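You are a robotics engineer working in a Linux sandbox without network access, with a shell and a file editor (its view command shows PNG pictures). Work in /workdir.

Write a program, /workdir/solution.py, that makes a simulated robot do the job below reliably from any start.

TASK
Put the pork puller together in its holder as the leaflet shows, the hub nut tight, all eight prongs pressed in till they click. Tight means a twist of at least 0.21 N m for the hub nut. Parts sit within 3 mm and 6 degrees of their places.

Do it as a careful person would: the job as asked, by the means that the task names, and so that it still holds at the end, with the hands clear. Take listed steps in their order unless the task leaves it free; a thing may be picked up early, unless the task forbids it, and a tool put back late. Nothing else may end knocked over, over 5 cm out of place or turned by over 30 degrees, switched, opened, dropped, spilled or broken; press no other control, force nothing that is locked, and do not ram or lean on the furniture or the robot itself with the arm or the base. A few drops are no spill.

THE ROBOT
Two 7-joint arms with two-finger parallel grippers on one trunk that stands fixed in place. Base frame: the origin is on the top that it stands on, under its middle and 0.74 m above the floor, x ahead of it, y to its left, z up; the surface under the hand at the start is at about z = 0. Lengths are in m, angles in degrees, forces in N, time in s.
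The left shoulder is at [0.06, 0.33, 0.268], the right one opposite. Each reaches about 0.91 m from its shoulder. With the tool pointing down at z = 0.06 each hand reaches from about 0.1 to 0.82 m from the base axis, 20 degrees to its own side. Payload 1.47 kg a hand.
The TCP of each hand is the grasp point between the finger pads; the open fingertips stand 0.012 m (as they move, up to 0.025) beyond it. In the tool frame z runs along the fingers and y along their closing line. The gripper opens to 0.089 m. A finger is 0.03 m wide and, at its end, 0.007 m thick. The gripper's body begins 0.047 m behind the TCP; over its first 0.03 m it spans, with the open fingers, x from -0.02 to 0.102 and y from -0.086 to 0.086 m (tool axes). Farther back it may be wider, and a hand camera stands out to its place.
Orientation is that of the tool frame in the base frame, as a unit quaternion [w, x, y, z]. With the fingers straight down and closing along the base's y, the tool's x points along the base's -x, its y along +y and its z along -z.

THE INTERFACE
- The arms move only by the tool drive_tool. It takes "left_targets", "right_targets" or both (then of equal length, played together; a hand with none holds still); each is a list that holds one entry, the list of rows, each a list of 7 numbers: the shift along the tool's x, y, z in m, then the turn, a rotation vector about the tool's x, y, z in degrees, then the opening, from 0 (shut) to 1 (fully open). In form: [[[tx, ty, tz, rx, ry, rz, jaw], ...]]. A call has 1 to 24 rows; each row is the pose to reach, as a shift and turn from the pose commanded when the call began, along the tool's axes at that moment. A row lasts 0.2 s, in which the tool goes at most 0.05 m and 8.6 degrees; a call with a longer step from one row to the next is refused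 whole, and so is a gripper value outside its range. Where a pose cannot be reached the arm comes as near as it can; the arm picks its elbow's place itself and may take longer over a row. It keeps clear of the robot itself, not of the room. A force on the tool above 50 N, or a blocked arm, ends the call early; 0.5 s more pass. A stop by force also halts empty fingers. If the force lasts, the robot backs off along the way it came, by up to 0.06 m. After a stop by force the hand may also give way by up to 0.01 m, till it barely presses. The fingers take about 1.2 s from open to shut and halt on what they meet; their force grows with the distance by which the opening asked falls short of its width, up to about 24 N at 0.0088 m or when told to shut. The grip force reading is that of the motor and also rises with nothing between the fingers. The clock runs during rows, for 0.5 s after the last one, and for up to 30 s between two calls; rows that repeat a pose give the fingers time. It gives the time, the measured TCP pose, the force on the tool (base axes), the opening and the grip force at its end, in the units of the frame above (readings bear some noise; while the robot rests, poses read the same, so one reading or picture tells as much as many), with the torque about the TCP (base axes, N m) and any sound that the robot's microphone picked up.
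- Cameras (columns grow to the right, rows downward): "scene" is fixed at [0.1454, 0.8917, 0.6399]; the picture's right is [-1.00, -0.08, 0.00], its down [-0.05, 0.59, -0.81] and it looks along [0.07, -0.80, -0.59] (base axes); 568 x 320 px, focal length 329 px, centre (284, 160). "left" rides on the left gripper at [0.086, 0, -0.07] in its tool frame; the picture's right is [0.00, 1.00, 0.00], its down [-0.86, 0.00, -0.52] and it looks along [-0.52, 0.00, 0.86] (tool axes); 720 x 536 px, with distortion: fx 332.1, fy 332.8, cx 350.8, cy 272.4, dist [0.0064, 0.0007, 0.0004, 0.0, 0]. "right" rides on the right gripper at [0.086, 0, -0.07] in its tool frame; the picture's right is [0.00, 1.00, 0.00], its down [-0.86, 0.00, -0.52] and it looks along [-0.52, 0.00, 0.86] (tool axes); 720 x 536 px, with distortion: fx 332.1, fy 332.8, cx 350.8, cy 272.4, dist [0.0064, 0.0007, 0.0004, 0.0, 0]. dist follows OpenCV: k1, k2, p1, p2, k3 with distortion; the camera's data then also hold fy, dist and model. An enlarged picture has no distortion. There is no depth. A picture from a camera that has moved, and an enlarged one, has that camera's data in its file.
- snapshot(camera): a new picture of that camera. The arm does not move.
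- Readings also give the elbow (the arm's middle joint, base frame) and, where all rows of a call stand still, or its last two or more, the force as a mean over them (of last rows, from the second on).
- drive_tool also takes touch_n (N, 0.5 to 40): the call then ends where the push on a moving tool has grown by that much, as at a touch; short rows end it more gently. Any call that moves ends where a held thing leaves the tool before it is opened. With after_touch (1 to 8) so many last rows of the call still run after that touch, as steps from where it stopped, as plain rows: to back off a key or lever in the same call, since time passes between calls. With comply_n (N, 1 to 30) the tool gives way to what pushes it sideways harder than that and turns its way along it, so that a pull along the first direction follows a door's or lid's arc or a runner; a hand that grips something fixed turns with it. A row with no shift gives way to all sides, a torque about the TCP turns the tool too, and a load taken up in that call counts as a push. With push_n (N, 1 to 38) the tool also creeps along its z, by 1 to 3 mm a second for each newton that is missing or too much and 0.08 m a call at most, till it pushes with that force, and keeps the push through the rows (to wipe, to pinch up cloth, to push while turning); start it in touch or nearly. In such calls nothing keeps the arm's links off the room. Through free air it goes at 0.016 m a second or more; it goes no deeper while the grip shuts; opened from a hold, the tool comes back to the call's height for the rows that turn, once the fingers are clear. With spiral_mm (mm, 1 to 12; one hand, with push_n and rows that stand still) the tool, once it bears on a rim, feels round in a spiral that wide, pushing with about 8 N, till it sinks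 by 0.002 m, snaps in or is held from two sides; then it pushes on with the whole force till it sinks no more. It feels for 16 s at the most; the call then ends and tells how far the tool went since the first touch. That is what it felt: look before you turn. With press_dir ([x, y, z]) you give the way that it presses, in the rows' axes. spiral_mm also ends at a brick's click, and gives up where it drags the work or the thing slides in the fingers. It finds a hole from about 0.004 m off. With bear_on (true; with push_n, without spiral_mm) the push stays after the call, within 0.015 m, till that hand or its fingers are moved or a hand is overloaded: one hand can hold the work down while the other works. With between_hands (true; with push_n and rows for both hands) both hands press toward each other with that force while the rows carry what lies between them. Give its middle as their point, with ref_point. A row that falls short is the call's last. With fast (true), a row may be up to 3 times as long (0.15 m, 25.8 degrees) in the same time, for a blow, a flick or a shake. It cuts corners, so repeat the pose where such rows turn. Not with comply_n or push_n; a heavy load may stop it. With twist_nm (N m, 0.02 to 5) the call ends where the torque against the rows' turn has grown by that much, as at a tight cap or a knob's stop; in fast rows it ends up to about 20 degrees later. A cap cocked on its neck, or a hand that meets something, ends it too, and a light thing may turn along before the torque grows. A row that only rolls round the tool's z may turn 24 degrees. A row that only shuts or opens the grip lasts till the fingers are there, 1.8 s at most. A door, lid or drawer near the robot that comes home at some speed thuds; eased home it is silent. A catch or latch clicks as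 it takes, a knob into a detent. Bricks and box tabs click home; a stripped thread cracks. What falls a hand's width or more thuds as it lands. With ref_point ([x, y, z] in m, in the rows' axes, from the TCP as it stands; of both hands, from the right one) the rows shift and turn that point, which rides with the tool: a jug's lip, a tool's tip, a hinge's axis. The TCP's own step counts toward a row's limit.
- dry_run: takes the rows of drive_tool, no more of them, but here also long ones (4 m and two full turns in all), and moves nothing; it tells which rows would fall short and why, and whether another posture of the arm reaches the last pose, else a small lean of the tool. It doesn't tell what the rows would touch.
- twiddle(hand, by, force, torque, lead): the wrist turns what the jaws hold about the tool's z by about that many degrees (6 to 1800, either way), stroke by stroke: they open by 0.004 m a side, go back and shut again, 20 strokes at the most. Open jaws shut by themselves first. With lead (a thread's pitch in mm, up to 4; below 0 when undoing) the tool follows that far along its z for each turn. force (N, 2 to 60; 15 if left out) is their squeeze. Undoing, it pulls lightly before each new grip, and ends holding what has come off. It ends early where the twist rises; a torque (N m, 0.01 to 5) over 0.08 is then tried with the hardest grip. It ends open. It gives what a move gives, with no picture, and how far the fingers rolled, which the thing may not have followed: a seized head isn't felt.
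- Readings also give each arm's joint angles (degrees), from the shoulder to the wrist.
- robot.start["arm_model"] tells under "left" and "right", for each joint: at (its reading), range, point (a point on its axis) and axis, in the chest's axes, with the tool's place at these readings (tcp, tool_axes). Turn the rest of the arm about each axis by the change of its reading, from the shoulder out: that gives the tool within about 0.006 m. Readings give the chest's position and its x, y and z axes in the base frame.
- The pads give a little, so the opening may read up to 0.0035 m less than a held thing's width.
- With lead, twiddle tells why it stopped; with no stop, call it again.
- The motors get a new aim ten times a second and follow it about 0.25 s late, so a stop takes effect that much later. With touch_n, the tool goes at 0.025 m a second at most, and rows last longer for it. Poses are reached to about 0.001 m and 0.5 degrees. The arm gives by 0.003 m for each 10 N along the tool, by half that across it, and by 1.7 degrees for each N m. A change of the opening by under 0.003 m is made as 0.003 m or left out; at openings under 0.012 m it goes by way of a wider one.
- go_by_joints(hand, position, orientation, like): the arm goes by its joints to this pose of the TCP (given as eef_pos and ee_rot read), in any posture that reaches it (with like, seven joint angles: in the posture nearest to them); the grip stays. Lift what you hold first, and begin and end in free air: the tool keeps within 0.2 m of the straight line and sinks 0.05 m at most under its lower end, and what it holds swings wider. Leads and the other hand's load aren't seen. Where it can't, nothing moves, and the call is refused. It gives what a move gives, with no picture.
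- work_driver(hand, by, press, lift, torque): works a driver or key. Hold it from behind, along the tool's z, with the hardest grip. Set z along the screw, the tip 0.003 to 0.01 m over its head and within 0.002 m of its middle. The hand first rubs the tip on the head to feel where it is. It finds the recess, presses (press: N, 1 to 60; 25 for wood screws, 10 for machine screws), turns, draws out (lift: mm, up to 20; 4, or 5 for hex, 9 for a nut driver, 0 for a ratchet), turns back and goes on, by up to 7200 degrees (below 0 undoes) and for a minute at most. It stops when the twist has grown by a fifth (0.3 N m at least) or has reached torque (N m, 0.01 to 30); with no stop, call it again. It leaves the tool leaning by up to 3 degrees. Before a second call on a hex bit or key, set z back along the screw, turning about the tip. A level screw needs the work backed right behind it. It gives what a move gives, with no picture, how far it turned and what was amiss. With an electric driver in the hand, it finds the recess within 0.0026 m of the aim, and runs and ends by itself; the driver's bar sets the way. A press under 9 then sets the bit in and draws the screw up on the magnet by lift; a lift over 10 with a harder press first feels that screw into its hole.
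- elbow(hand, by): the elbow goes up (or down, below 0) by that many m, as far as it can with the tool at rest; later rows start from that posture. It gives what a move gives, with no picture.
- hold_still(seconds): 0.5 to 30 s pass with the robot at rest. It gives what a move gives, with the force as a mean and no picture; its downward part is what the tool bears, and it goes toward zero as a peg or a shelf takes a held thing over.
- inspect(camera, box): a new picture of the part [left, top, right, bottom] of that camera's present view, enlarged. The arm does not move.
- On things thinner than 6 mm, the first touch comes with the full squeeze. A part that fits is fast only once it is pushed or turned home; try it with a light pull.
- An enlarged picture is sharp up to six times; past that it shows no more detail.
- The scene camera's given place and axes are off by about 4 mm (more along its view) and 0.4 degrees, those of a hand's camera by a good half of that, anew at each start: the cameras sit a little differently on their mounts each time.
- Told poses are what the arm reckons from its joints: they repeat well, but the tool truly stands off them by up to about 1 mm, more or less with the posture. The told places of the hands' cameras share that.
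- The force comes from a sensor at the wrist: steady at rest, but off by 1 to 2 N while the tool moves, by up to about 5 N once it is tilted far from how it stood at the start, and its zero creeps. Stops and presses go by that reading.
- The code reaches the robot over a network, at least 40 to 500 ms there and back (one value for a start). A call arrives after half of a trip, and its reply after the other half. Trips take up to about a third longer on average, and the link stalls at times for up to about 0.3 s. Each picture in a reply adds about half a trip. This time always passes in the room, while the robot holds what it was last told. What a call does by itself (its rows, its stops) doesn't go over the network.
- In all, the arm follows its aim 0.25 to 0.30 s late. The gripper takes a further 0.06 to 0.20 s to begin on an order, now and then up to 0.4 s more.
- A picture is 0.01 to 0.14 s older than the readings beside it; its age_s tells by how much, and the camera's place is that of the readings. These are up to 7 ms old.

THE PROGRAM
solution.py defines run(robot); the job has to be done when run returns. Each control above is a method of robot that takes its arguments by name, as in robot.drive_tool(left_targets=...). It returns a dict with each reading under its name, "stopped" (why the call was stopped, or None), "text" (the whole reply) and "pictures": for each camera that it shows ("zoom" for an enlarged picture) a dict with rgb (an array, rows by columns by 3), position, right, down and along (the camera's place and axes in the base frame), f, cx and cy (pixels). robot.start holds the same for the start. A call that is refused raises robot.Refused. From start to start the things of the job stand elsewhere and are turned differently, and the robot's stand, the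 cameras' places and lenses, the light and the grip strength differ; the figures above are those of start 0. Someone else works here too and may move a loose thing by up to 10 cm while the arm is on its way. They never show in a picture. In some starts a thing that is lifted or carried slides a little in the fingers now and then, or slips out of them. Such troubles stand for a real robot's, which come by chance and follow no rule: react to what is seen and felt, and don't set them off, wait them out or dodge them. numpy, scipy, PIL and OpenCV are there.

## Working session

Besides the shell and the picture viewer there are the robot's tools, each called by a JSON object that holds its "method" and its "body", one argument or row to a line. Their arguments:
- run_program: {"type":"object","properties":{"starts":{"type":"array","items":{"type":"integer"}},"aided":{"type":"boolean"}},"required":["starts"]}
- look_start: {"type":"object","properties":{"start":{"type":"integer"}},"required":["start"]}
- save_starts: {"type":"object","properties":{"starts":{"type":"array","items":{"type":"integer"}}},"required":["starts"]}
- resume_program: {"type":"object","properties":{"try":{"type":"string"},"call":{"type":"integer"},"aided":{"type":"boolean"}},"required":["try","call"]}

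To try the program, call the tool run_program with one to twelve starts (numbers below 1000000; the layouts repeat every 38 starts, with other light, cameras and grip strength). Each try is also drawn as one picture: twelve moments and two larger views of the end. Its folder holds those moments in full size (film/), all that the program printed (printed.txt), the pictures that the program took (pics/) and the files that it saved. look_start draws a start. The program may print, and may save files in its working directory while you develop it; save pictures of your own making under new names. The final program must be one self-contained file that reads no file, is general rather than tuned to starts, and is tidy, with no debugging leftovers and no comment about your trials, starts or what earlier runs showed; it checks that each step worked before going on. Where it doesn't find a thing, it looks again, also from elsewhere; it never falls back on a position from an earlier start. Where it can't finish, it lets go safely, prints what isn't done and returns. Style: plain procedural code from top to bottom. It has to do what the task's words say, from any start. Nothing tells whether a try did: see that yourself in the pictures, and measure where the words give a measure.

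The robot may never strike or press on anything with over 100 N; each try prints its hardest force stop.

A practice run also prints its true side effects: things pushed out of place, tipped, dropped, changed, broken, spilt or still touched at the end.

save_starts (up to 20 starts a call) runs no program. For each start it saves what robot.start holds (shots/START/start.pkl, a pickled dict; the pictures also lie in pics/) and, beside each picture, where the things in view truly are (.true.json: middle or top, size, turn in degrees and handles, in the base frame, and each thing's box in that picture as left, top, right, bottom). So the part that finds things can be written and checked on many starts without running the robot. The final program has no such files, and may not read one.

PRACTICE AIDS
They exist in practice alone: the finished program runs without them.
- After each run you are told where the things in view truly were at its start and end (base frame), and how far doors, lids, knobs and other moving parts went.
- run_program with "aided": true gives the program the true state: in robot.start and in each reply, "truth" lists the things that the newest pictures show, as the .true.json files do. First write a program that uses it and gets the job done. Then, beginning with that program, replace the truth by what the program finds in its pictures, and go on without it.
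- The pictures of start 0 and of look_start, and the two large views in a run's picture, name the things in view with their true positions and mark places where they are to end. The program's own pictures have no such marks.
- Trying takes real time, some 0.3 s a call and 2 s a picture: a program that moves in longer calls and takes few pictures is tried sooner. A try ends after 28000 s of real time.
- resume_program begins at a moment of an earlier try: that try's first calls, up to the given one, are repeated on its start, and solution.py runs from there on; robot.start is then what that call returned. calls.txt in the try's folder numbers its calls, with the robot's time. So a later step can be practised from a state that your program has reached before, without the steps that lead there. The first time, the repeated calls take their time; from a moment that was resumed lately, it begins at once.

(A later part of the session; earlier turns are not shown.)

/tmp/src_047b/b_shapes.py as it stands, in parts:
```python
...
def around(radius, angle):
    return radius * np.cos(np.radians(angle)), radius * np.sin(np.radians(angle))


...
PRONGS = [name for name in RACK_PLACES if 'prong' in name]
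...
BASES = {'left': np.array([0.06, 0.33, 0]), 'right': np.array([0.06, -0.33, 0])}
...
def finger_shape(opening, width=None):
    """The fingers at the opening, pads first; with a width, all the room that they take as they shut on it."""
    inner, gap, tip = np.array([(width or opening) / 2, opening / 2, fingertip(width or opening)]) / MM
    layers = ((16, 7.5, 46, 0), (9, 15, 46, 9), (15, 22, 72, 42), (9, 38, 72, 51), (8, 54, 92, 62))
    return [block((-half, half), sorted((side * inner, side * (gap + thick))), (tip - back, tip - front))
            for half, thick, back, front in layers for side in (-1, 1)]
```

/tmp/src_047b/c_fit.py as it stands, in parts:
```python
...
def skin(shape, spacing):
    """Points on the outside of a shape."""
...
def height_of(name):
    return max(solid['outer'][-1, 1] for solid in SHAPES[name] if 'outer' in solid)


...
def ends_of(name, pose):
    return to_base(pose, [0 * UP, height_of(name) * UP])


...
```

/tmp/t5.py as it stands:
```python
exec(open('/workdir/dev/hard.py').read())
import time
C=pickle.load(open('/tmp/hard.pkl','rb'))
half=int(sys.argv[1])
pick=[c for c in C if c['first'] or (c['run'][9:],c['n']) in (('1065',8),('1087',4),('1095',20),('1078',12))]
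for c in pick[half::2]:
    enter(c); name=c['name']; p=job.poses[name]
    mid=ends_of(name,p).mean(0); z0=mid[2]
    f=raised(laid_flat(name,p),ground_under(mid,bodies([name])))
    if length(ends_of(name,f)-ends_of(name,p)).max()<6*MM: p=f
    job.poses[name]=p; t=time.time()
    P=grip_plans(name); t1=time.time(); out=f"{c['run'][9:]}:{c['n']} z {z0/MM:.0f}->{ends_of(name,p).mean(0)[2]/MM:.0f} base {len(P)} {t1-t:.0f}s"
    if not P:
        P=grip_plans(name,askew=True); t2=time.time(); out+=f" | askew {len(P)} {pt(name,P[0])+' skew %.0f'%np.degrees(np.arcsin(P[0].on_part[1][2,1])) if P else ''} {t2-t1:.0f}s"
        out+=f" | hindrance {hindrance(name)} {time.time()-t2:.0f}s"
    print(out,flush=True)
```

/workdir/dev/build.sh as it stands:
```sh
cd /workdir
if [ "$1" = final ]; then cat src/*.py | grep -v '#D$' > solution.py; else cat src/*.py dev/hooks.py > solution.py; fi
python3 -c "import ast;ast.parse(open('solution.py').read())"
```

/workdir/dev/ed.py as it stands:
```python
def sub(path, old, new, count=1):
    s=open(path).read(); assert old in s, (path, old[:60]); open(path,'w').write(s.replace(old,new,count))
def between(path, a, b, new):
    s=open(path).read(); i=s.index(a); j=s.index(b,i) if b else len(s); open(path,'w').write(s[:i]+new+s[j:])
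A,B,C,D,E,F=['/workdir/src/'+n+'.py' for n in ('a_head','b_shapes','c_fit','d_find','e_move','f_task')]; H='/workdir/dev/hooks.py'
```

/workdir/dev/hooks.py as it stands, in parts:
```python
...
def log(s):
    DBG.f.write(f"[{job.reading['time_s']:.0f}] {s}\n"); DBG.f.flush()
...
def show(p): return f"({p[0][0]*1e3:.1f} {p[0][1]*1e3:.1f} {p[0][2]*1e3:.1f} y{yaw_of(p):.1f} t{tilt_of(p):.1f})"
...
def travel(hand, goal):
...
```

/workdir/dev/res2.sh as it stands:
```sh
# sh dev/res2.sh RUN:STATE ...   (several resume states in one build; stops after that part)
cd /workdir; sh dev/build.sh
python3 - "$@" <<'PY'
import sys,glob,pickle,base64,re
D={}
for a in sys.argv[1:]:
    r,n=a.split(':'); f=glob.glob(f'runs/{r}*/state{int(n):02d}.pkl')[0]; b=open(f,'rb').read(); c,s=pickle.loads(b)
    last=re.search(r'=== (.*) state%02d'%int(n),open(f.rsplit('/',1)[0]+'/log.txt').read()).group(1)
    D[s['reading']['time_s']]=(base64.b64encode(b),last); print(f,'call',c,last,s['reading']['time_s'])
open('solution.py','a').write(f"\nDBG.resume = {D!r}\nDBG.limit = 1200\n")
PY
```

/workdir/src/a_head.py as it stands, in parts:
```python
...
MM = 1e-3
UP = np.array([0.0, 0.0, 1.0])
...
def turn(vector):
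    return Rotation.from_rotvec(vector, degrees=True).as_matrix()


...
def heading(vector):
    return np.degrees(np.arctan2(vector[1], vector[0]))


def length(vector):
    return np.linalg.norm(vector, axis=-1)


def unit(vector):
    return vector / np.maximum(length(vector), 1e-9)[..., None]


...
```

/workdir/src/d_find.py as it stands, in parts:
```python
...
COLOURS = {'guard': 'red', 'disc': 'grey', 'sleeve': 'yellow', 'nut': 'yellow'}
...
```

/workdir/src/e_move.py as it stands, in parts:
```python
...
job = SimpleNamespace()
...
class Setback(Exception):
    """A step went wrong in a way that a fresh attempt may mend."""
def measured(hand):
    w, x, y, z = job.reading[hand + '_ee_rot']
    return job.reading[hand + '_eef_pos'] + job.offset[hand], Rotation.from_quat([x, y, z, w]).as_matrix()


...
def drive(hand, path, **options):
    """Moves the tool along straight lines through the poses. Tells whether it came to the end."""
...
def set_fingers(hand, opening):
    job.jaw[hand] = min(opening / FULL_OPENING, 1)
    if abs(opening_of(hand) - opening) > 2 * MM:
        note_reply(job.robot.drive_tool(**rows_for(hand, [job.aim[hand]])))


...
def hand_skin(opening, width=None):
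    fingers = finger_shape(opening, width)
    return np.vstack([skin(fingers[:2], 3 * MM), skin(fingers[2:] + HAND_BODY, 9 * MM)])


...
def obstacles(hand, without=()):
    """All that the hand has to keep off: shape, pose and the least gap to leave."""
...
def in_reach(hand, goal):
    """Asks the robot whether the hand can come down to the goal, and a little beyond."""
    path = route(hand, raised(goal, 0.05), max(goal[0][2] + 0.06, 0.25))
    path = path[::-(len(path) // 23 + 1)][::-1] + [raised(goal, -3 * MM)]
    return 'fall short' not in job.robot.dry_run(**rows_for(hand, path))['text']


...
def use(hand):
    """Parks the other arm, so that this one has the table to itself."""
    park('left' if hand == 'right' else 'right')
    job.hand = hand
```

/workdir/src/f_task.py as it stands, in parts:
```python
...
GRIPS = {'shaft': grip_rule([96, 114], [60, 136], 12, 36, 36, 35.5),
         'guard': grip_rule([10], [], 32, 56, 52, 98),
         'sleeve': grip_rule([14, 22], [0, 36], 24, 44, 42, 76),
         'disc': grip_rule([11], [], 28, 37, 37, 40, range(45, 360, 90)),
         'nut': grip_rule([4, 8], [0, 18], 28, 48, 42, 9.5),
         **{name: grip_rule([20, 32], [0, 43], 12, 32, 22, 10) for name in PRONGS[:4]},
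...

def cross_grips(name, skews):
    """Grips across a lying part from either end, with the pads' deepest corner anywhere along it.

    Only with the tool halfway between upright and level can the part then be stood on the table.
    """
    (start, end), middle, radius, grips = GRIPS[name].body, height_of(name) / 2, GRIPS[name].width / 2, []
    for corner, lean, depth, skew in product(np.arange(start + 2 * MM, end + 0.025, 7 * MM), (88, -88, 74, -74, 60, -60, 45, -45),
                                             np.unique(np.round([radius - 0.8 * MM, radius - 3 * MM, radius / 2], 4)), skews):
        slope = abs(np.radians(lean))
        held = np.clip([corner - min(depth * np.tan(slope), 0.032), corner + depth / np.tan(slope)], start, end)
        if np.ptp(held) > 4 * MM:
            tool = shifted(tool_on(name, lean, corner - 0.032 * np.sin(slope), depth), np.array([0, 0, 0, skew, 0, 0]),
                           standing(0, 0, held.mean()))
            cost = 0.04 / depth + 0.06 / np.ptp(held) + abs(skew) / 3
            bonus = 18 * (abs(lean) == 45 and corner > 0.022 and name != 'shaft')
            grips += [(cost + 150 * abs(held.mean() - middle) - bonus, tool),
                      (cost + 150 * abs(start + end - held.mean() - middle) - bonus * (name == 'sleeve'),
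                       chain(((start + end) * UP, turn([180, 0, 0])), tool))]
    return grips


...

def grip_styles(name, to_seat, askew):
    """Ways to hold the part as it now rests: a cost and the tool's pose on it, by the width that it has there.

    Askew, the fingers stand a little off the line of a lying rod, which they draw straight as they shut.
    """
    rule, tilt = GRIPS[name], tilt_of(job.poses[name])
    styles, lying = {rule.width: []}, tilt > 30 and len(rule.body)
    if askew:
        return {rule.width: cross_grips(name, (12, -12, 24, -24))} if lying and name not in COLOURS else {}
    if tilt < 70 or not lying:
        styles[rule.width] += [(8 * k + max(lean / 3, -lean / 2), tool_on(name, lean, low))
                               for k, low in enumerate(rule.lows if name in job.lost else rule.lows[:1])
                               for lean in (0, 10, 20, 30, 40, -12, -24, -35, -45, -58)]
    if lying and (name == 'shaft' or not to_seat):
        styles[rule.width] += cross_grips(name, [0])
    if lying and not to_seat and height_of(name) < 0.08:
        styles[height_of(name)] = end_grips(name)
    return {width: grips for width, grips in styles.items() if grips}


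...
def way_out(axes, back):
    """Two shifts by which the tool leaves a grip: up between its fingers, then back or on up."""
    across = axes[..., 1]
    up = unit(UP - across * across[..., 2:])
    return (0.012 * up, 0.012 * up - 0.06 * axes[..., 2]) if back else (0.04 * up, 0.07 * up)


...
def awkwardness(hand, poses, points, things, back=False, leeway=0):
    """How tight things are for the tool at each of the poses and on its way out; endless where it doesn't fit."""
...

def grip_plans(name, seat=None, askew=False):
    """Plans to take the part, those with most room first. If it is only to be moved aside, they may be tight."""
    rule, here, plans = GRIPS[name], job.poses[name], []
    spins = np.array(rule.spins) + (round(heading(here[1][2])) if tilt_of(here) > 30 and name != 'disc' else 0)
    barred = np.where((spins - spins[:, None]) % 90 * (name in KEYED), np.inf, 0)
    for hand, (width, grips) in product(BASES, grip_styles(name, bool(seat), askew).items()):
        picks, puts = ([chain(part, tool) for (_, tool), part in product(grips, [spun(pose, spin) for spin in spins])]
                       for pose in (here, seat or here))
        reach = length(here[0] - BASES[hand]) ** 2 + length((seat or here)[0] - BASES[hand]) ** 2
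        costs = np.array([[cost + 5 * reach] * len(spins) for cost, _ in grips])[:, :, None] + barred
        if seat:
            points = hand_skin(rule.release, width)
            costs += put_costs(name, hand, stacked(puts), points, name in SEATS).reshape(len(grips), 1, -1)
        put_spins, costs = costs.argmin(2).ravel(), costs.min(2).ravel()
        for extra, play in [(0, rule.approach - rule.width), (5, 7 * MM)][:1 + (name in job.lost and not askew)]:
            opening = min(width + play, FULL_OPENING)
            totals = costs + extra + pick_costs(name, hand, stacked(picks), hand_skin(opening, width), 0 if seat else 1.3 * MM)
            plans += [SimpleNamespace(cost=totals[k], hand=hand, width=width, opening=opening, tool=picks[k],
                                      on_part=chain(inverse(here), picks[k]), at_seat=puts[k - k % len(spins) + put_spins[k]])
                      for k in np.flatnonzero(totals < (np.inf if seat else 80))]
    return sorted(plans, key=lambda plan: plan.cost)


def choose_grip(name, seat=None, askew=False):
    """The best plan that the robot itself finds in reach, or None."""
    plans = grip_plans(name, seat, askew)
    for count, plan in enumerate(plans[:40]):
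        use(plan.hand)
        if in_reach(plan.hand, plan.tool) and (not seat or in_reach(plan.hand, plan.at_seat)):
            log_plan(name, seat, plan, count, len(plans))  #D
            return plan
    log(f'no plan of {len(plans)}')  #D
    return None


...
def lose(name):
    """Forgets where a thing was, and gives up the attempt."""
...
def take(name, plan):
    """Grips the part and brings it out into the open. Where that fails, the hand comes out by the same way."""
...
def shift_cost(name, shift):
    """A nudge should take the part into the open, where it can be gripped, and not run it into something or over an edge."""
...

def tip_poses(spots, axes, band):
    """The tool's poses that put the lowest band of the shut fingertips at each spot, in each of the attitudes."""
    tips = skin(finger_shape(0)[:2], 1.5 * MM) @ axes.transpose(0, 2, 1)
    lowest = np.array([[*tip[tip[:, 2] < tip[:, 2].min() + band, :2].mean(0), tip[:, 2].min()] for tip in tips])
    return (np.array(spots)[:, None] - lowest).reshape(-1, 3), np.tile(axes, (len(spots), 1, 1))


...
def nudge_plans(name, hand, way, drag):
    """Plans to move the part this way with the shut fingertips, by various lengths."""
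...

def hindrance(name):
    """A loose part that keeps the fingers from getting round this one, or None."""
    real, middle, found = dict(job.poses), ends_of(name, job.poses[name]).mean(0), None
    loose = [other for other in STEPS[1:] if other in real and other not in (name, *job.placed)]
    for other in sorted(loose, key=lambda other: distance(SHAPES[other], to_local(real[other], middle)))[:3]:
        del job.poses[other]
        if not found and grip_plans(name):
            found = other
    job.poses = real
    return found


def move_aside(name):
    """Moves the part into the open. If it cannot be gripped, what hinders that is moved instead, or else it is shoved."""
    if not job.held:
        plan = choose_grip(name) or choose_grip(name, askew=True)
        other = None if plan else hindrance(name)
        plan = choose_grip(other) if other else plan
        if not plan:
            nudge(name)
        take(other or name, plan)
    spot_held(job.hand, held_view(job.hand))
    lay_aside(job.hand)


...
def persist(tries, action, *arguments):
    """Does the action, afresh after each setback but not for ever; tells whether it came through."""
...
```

```bash
cd /workdir; cat > /tmp/e4.py <<'EOF'
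exec(open('/workdir/dev/ed.py').read())
sub(F,'''def cross_grips(name, skews):
    """Grips across a lying part from either end, with the pads' deepest corner anywhere along it.
''','''def cross_grips(name, stretch, skews):
    """Grips across a lying part from either end, with the pads' deepest corner anywhere along the stretch.
''')
sub(F,"(start, end), middle, radius, grips = GRIPS[name].body,","(start, end), middle, radius, grips = stretch,")
sub(F,'''def grip_styles(name, to_seat, askew):''','''def grip_styles(name, to_seat, makeshift):''')
sub(F,'''    Askew, the fingers stand a little off the line of a lying rod, which they draw straight as they shut.
''','''    A makeshift grip may take a lying prong by its point, and a rod askew, which the fingers draw straight as they shut.
''')
sub(F,'''    if askew:
        return {rule.width: cross_grips(name, (12, -12, 24, -24))} if lying and name not in COLOURS else {}
''','''    if makeshift:
        stretch = (0, height_of(name) - 1 * MM) if name in PRONGS else rule.body
        return {rule.width: cross_grips(name, stretch, (0, 12, -12, 24, -24))} if lying and name not in COLOURS else {}
''')
sub(F,"cross_grips(name, [0])","cross_grips(name, rule.body, [0])")
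sub(F,'def grip_plans(name, seat=None, askew=False):','def grip_plans(name, seat=None, makeshift=False):')
sub(F,'grip_styles(name, bool(seat), askew)','grip_styles(name, bool(seat), makeshift)')
sub(F,"job.lost and not askew)","job.lost and not makeshift)")
sub(F,'def choose_grip(name, seat=None, askew=False):','def choose_grip(name, seat=None, makeshift=False):')
sub(F,'grip_plans(name, seat, askew)','grip_plans(name, seat, makeshift)')
sub(F,'choose_grip(name, askew=True)','choose_grip(name, makeshift=True)')
between(F,'def tip_poses(spots, axes, band):','def hindrance','''def nudge_plans(name, hand, way):
    """Plans to shove the part this way with the shut fingertips, by various spans.

    The face that meets the part has to be steep, or it would jam it against the ground.
    """
    ends, points, radius = ends_of(name, job.poses[name]), hand_skin(0), GRIPS[name].width / 2
    axes = np.array([turn(UP * azimuth) @ turn([0, tilt, 0]) @ turn(UP * roll) * [1, -1, -1]
                     for azimuth, tilt, roll in product(range(0, 360, 15), (10, 22, 31, 38, 45), range(0, 360, 90))])
    axes = axes[abs(axes[:, :, 2] @ way + 0.14) < 0.42]
    tips = skin(finger_shape(0)[:2], 1.5 * MM) @ axes.transpose(0, 2, 1)
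    lowest = np.array([[*tip[tip[:, 2] < tip[:, 2].min() + 6 * MM, :2].mean(0), tip[:, 2].min()] for tip in tips])
    marks = np.linspace(*ends, 7)[1:-1]
    if abs(unit(ends[1] - ends[0]) @ way) > 0.5:
        marks = ends[np.argmin(ends @ way)] + np.outer([0, 6, -6], np.cross(way, UP)) * MM
    marks = marks - UP * radius * length(job.poses[name][1][:2, 2])
    offsets = np.array(list(product((4, 9, 20), (1.8, 6.5))) * len(marks)) * MM
    spots = np.repeat(marks, 6, axis=0) - way * (radius + offsets[:, :1]) + UP * offsets[:, 1:]
    places, (backs, rises) = (spots[:, None] - lowest).reshape(-1, 3), np.repeat(offsets, len(axes), axis=0).T
    axes, plans = np.tile(axes, (len(spots), 1, 1)), []
    costs = awkwardness(hand, (places, axes), points, obstacles(hand), True, 1 * MM) / 3 + rises / MM
    best = np.argsort(costs)[:min(np.isfinite(costs).sum(), 300)]
    places, axes, costs, backs = places[best], axes[best], costs[best], backs[best]
    for span in (0.02, 0.04, 0.06, 0.085, 0.115):
        goals = places + np.outer(span + backs, way)
        costs = costs + awkwardness(hand, (goals, axes), points, obstacles(hand, [name]), True, 1 * MM) / 25
        plans += [SimpleNamespace(cost=costs[k], hand=hand, span=span, start=(places[k], axes[k]), end=(goals[k], axes[k]))
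                  for k in np.argsort(costs)[:3] if costs[k] < np.inf]
    return plans


def choose_nudge(name):
    """The best plan in reach to slide the part along its axis or roll it across."""
    plans = []
    for angle in range(0, 360, 90):
        way = np.array([*around(1, heading(job.poses[name][1][:, 2]) + angle), 0])
        found = [plan for hand in BASES for plan in nudge_plans(name, hand, way)]
        shift_costs = {span: shift_cost(name, way * span) for span in {plan.span for plan in found}}
        plans += [(plan.cost + shift_costs[plan.span], plan) for plan in found]
    for cost, plan in sorted(plans, key=lambda entry: entry[0]):
        use(plan.hand)
        if in_reach(plan.hand, plan.start) and in_reach(plan.hand, plan.end):
            log(f'nudge {name} cost {cost:.1f} {plan.hand} from {show(plan.start)} by {(plan.end[0] - plan.start[0]) / MM}')  #D
            return plan
    raise Setback(f'no way to reach the {name}')


def nudge(name):
    """Shoves a part that the fingers cannot get round. It then has to be looked for again."""
    plan = choose_nudge(name)
    hand, (start, axes) = plan.hand, plan.start
    near, far = way_out(axes, True)
    set_fingers(hand, 0)
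    travel(hand, (start + far, axes))
    if drive(hand, [(start + near, axes), plan.start], touch_n=4) or length(measured(hand)[0] - start) < 3 * MM:
        drive(hand, [plan.end], touch_n=4)
    place = job.aim[hand][0]
    drive(hand, [(place + shift + unit(start - plan.end[0]) * 3 * MM, axes) for shift in (0, near, far)], touch_n=8)
    job.poses[name] = job.poses[name][0] + (place - start) * [1, 1, 0], job.poses[name][1]
    lose(name)


''')
EOF
python3 /tmp/e4.py; sh dev/build.sh final; python3 dev/lint.py; sed -i 's/askew=True/makeshift=True/' /tmp/t5.py;  (python3 /tmp/t5.py 0 > /tmp/o0.txt 2>&1 &) ; timeout 560 python3 /tmp/t5.py 1 > /tmp/o1.txt 2>&1; sleep 15; cat /tmp/o0.txt /tmp/o1.txt
```

```text
undefined set()
unused ['run']
268:32 z 6->6 base 6 2s
296:6 z 17->18 base 2 3s
300:16 z 6->6 base 0 2s | askew 0  5s | hindrance None 7s
1064:6 z 24->19 base 0 1s | askew 0  3s | hindrance long prong 4 3s
1065:8 z 19->19 base 0 2s | askew 0  5s | hindrance short prong 2 4s
1078:12 z 6->6 base 0 2s | askew 0  4s | hindrance None 6s
1087:4 z 141->143 base 0 2s | askew 0  4s | hindrance None 5s
1095:16 z 6->6 base 0 3s | askew 0  6s | hindrance None 3s
1099:16 z 6->6 base 0 1s | askew 4 cost 39.7 right w12 o32 lean -50 at 41 tilt 45 skew 24 2s | hindrance None 1s
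290:6 z 6->6 base 0 3s | askew 0  7s | hindrance None 9s
300:8 z 6->6 base 0 1s | askew 0  3s | hindrance None 3s
1033:6 z 12->11 base 4 1s
1065:2 z 18->19 base 0 2s | askew 1 cost 75.1 right w12 o32 lean 92 at -7 tilt 2 skew -24 5s | hindrance long prong 2 4s
1078:10 z 6->6 base 4 3s
1087:2 z 143->143 base 0 2s | askew 22 cost 36.0 left w12 o32 lean -88 at 63 tilt 2 skew -0 5s | hindrance None 5s
1089:4 z 142->143 base 0 2s | askew 0  5s | hindrance None 6s
1095:20 z 6->6 base 0 2s | askew 0  5s | hindrance None 2s
```

```bash
cd /workdir; cat > /tmp/e5.py <<'EOF'
exec(open('/workdir/dev/ed.py').read())
sub(F,'''        plan = choose_grip(name) or choose_grip(name, makeshift=True)
        other = None if plan else hindrance(name)
        plan = choose_grip(other) if other else plan
        if not plan:
            nudge(name)
        take(other or name, plan)
''','''        plan = choose_grip(name)
        other = None if plan else hindrance(name)
        if other and persist(2, move_aside, other):
            return
        plan = plan or choose_grip(name, makeshift=True)
        if not plan:
            nudge(name)
        take(name, plan)
''')
sub(F,'''        if other and persist(2, move_aside, other):
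            return
        plan = plan or choose_grip(name, makeshift=True)
''','''        plan = plan or choose_grip(other or name, makeshift=not other)
''')
sub(F,'''            nudge(name)
        take(name, plan)
    spot_held''','''            nudge(name)
        take(other or name, plan)
    spot_held''')
EOF
python3 /tmp/e5.py; grep -n "def move_aside" -A14 src/f_task.py; sh dev/res2.sh 047_start1087:7 047_start1065:7 047_start1095:20 047_start1099:16 046_start1033:2 047_start1064:12
```

```text
648:def move_aside(name):
649-    """Moves the part into the open. If it cannot be gripped, what hinders that is moved instead, or else it is shoved."""
650-    if not job.held:
651-        plan = choose_grip(name)
652-        other = None if plan else hindrance(name)
653-        plan = plan or choose_grip(other or name, makeshift=not other)
654-        if not plan:
655-            nudge(name)
656-        take(other or name, plan)
657-    spot_held(job.hand, held_view(job.hand))
658-    lay_aside(job.hand)
659-
660-
661-def hemmed_in(name):
662-    """Tells whether it would be much harder to get at the part once those before it are on the holder."""
runs/047_start1087/state07.pkl call 237 short prong 1 537.9
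runs/047_start1065/state07.pkl call 223 short prong 1 462.4
runs/047_start1095/state20.pkl call 691 long prong 3 1317.6
runs/047_start1099/state16.pkl call 576 long prong 3 1054.5
runs/046_start1033/state02.pkl call 82 shaft 156.3
runs/047_start1064/state12.pkl call 426 short prong 4 858.5
```

{"method": "resume_program", "body": {
  "try": "047_start1087",
  "call": 237,
  "aided": true
}}

```text
start 1087: the program ran to its end; ended at 769 s after 116 calls; force stops 0; side effects: none; picture: runs/049_start1087/film.png
truly, at the start (base frame, m): drive shaft middle [0.339, -0.249, 0.092], turned -75.0 degrees; splash guard middle [0.23, 0.14, 0.011], turned 25.0 degrees; spacer sleeve middle [0.406, -0.009, 0.018], turned 76.0 degrees; prong disc middle [0.214, 0.35, 0.012], turned -161.0 degrees; hub nut middle [0.419, 0.311, 0.009], turned 162.0 degrees; long prong middle [0.385, -0.303, 0.054], turned -75.0 degrees; long prong middle [0.398, -0.35, 0.054], turned -75.0 degrees; long prong middle [0.41, -0.396, 0.054], turned -75.0 degrees; long prong middle [0.423, -0.442, 0.054], turned -75.0 degrees; short prong middle [0.327, -0.319, 0.043], turned -75.0 degrees; short prong middle [0.34, -0.366, 0.043], turned -75.0 degrees; short prong middle [0.352, -0.412, 0.043], turned -75.0 degrees; short prong middle [0.365, -0.458, 0.043], turned -75.0 degrees; leaflet middle [0.597, 0.002, 0.133], turned -91.0 degrees; drying rack middle [0.366, -0.347, 0.022], turned -75.0 degrees
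truly, at the end (base frame, m): drive shaft middle [0.27, -0.05, 0.094], turned -1.0 degrees; splash guard middle [0.27, -0.05, 0.085], turned 24.0 degrees; spacer sleeve middle [0.27, -0.05, 0.114], turned 75.0 degrees; prong disc middle [0.27, -0.05, 0.144], turned -180.0 degrees; hub nut middle [0.27, -0.05, 0.165], turned 83.0 degrees; long prong middle [0.385, -0.304, 0.054], turned -75.0 degrees; long prong middle [0.398, -0.35, 0.054], turned -75.0 degrees; long prong middle [0.41, -0.396, 0.054], turned -75.0 degrees; long prong middle [0.423, -0.442, 0.054], turned -75.0 degrees; short prong middle [0.297, -0.023, 0.166], turned 76.0 degrees; short prong middle [0.34, -0.366, 0.043], turned -75.0 degrees; short prong middle [0.352, -0.412, 0.043], turned -75.0 degrees; short prong middle [0.365, -0.458, 0.043], turned -75.0 degrees
```

{"method": "resume_program", "body": {
  "try": "047_start1065",
  "call": 223,
  "aided": true
}}

```text
start 1065: the program ran to its end; ended at 686 s after 132 calls; force stops 0; side effects: none; picture: runs/050_start1065/film.png
truly, at the start (base frame, m): drive shaft middle [0.14, -0.003, 0.092], turned -78.0 degrees; splash guard middle [0.294, 0.345, 0.011], turned 153.0 degrees; spacer sleeve middle [0.417, 0.599, 0.018], turned 15.0 degrees; prong disc middle [0.214, 0.612, 0.012], turned -180.0 degrees; hub nut middle [0.441, 0.419, 0.009], turned 54.0 degrees; long prong middle [0.183, -0.061, 0.054], turned -78.0 degrees; long prong middle [0.202, -0.155, 0.054], turned -78.0 degrees; long prong middle [0.211, -0.202, 0.054], turned -78.0 degrees; leaflet middle [0.592, 0.164, 0.133], turned -89.0 degrees
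truly, at the end (base frame, m): splash guard middle [0.27, 0.15, 0.085], turned 157.0 degrees; spacer sleeve middle [0.27, 0.149, 0.114], turned 15.0 degrees; prong disc middle [0.27, 0.15, 0.144], turned 90.0 degrees; hub nut middle [0.27, 0.15, 0.165], turned 35.0 degrees; long prong middle [0.378, -0.199, 0.039], turned -150.0 degrees; long prong middle [0.338, -0.08, 0.039], turned -165.0 degrees; long prong middle [0.202, -0.155, 0.054], turned -79.0 degrees; long prong middle [0.211, -0.202, 0.054], turned -79.0 degrees; short prong middle [0.298, 0.178, 0.166], turned -108.0 degrees; short prong middle [0.143, -0.166, 0.043], turned -79.0 degrees; short prong middle [0.153, -0.213, 0.043], turned -79.0 degrees
```

```bash
cd /workdir; for r in runs/049* runs/050*; do echo "## $r"; grep "nudge\|truth\|STOP\|SETBACK\|plan\|aside\|CRASH\|\] end" $r/log.txt | cut -c1-170 | head -40; done
```

```text
## runs/049_start1087
[549] search01 short prong 1 round [300.6 -61.5   0. ] views [1, 2, 3] truth [(array([311., -57., 143.]), 90, 37.0)]
[563] search02 short prong 1 round [293.65 -34.67 143.55] views [4, 5, 6] truth [(array([311., -57., 143.]), 90, 37.0)]
[563]    truth found short prong 1: mine-true [0.19 0.4  1.96] yaw 50.6/37.0 tilt 89.8/90
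[563] no plan of 0
[563] no plan of 0
[584] plan short prong 1 aside cost 30.5 left w12 o32 lean -88 at 63 tilt 2 no 0 of 70
[604]    truth gripped short prong 1: mine-true [ 0.62 -0.19  1.66] yaw 72.9/37.0 tilt 89.3/90
[609] aside short prong 1 to (380.0 160.0 0.0 y75.0 t0.0) axis [0. 0. 1.] lift 0.0
[614]       . l n19 (387.2 154.5 127.1 y-96.9 t125.9) err [  3.09 -17.08  29.37] [5.1  3.4  0.98] F[ 0.3 -0.4 -0.8] o0.0 J[ -19    3   20  142   56   67 -137] STOP
[614] SETBACK the short prong 1 slipped out of the fingers
[633] search03 short prong 1 round [380. 160.   0.] views [10, 11, 12] truth [(array([377., 113.,   6.]), 90, -1.0)]
[650] search04 short prong 1 round [379.78 142.64   5.7 ] views [13, 14, 15] truth [(array([377., 113.,   6.]), 90, -1.0)]
[650]    truth found short prong 1: mine-true [ 2.14  1.14 -0.3 ] yaw 179.3/-1.0 tilt 90.0/90
[650] no plan of 0
[650] plan short prong 1 aside cost 22.0 left w12 o32 lean -88 at 28 tilt 2 no 0 of 985
[672]    truth gripped short prong 1: mine-true [ 0.31  3.08 -0.66] yaw 150.9/-1.0 tilt 89.0/90
[677] aside short prong 1 to (366.4 184.5 5.7 y-150.9 t90.0) axis [ 0.49 -0.87  0.  ] lift 0.0
[685] no plan of 0
[685] plan short prong 1 aside cost 8.0 left w12 o32 lean -45 at 19 tilt 45 no 0 of 1000
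[700]    truth gripped short prong 1: mine-true [-0.16  2.42  0.05] yaw -164.8/29.0 tilt 89.4/90
[704] aside short prong 1 to (380.0 200.0 0.0 y-135.0 t0.0) axis [0. 0. 1.] lift 0.0
[718] plan short prong 1 seat cost 14.5 left w12 o32 lean -0 at 20 tilt 0 no 0 of 1220
[736]    truth gripped short prong 1: mine-true [-0.02  1.83 -0.34] yaw -135.0/120.0 tilt 0.0/0
[743]    truth above short prong 1: mine-true [ 0.99  2.25 -0.57] yaw -179.8/77.0 tilt 0.1/1
[751]       . l n1 (300.1 -22.5 183.6 y-136.0 t179.7) err [ 0.31 -0.24  4.53] [ 0.09  0.01 -0.04] F[0.4 0.3 0.1] o12.4 J[ 59  -4  -3 129   0  55 -79] STOP
[769] end real 252s cpu 50s
## runs/050_start1065
[473] search01 short prong 1 round [124.69 -71.54   0.  ] views [1, 2, 3] truth [(array([168., -83.,  20.]), 90, 18.0)]
[495] search02 short prong 1 round [159.21 -55.08  19.03] views [4, 5, 6] truth [(array([168., -83.,  20.]), 90, 18.0)]
[495]    truth found short prong 1: mine-true [ 0.87  0.01 -0.96] yaw 17.7/18.0 tilt 90.0/90
[495] no plan of 0
[495] no plan of 0
[495] plan long prong 2 aside cost 2.4 right w12 o32 lean -0 at 30 tilt 0 no 0 of 186
[522]    truth gripped long prong 2: mine-true [0.93 1.12 0.  ] yaw -78.5/-79.0 tilt 0.0/0
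[526] aside long prong 2 to (340.0 -80.0 0.0 y-165.0 t0.0) axis [0. 0. 1.] lift 0.0
[531]       . r n1 (339.4 -79.6 54.6 y14.9 t179.7) err [-0.43 -0.09  0.16] [ 0.33 -0.02 -0.26] F[ 1.1 -0.3  0.2] o12.4 J[ 17   1  24 148  -1  30  27] STOP
[534] no plan of 0
[542] no plan of 8
[542] plan long prong 1 aside cost 2.2 right w12 o32 lean -0 at 30 tilt 0 no 0 of 262
[561]    truth gripped long prong 1: mine-true [ 1.51  0.37 -0.  ] yaw -78.5/-79.0 tilt 0.0/0
[565] aside long prong 1 to (380.0 -200.0 0.0 y-150.0 t0.0) axis [0. 0. 1.] lift 0.0
[571]       . r n1 (379.8 -199.8 55.0 y-45.0 t179.6) err [-0.61 -0.4   0.81] [ 0.14 -0.03  0.07] F[ 1.  -1.   1.1] o12.4 J[ 22  -3   0 154   0  28  68] STOP
[573] no plan of 0
[573] plan short prong 1 aside cost 41.0 right w12 o32 lean 120 at 41 tilt 30 no 0 of 18
[588]    truth gripped short prong 1: mine-true [ 1.05  1.77 -0.88] yaw 60.8/18.0 tilt 89.8/90
[592] aside short prong 1 to (298.7 -292.0 5.6 y-177.3 t90.0) axis [ 0.05 -1.    0.  ] lift 0.0
[601]       . r n1 (300.2 -320.6 32.3 y92.4 t150.4) err [0.7  0.25 0.7 ] [ 0.21 -0.05  0.11] F[ 1.8 -0.7  1.9] o12.4 J[ 24  -8  -3 166 -45  42 -32] STOP
[603] no plan of 0
[603] plan short prong 1 aside cost 7.1 right w12 o32 lean -45 at 19 tilt 45 no 0 of 638
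[621]    truth gripped short prong 1: mine-true [ 0.62 -6.06 -1.19] yaw 111.7/3.0 tilt 89.8/90
[626] aside short prong 1 to (380.0 -320.0 0.0 y-105.0 t0.0) axis [0. 0. 1.] lift 0.0
[635]       . r n1 (373.9 -341.8 40.3 y74.8 t134.7) err [-0.13  0.7   5.54] [-0.16 -0.07  0.01] F[ 1.5 -1.1  1.2] o12.0 J[  13    8  -39  152   64   57 -155] STOP
[637] SETBACK no way to put in the short prong 1
[640] plan short prong 1 seat cost 14.6 right w12 o32 lean -0 at 20 tilt 0 no 0 of 858
[654]    truth gripped short prong 1: mine-true [ 1.8  -2.21  0.13] yaw -105.0/133.0 tilt 0.0/0
[664]    truth above short prong 1: mine-true [ 1.91  0.83 -0.61] yaw 14.9/-107.0 tilt 0.3/1
[669]       . r n1 (301.2 179.1 183.4 y42.5 t179.3) err [0.26 0.28 2.55] [ 0.02  0.13 -0.26] F[ 1.6 -0.5  1.3] o12.4 J[ 31  23  38  99 -16  62  33] STOP
[686] end real 245s cpu 40s
```

```bash
cd /workdir; sh dev/build.sh final; python3 dev/lint.py; rm -rf /tmp/src_051; cp -r src /tmp/src_051; cp solution.py /tmp/solution_051.py; grep -n "log(\|log_\|DBG\|#D" solution.py; wc -l solution.py
```

```text
undefined set()
unused ['run']
438:    logs = np.log(cv2.GaussianBlur(view.rgb.astype(np.float32), (0, 0), 1.0) + 4)
2120 solution.py
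```

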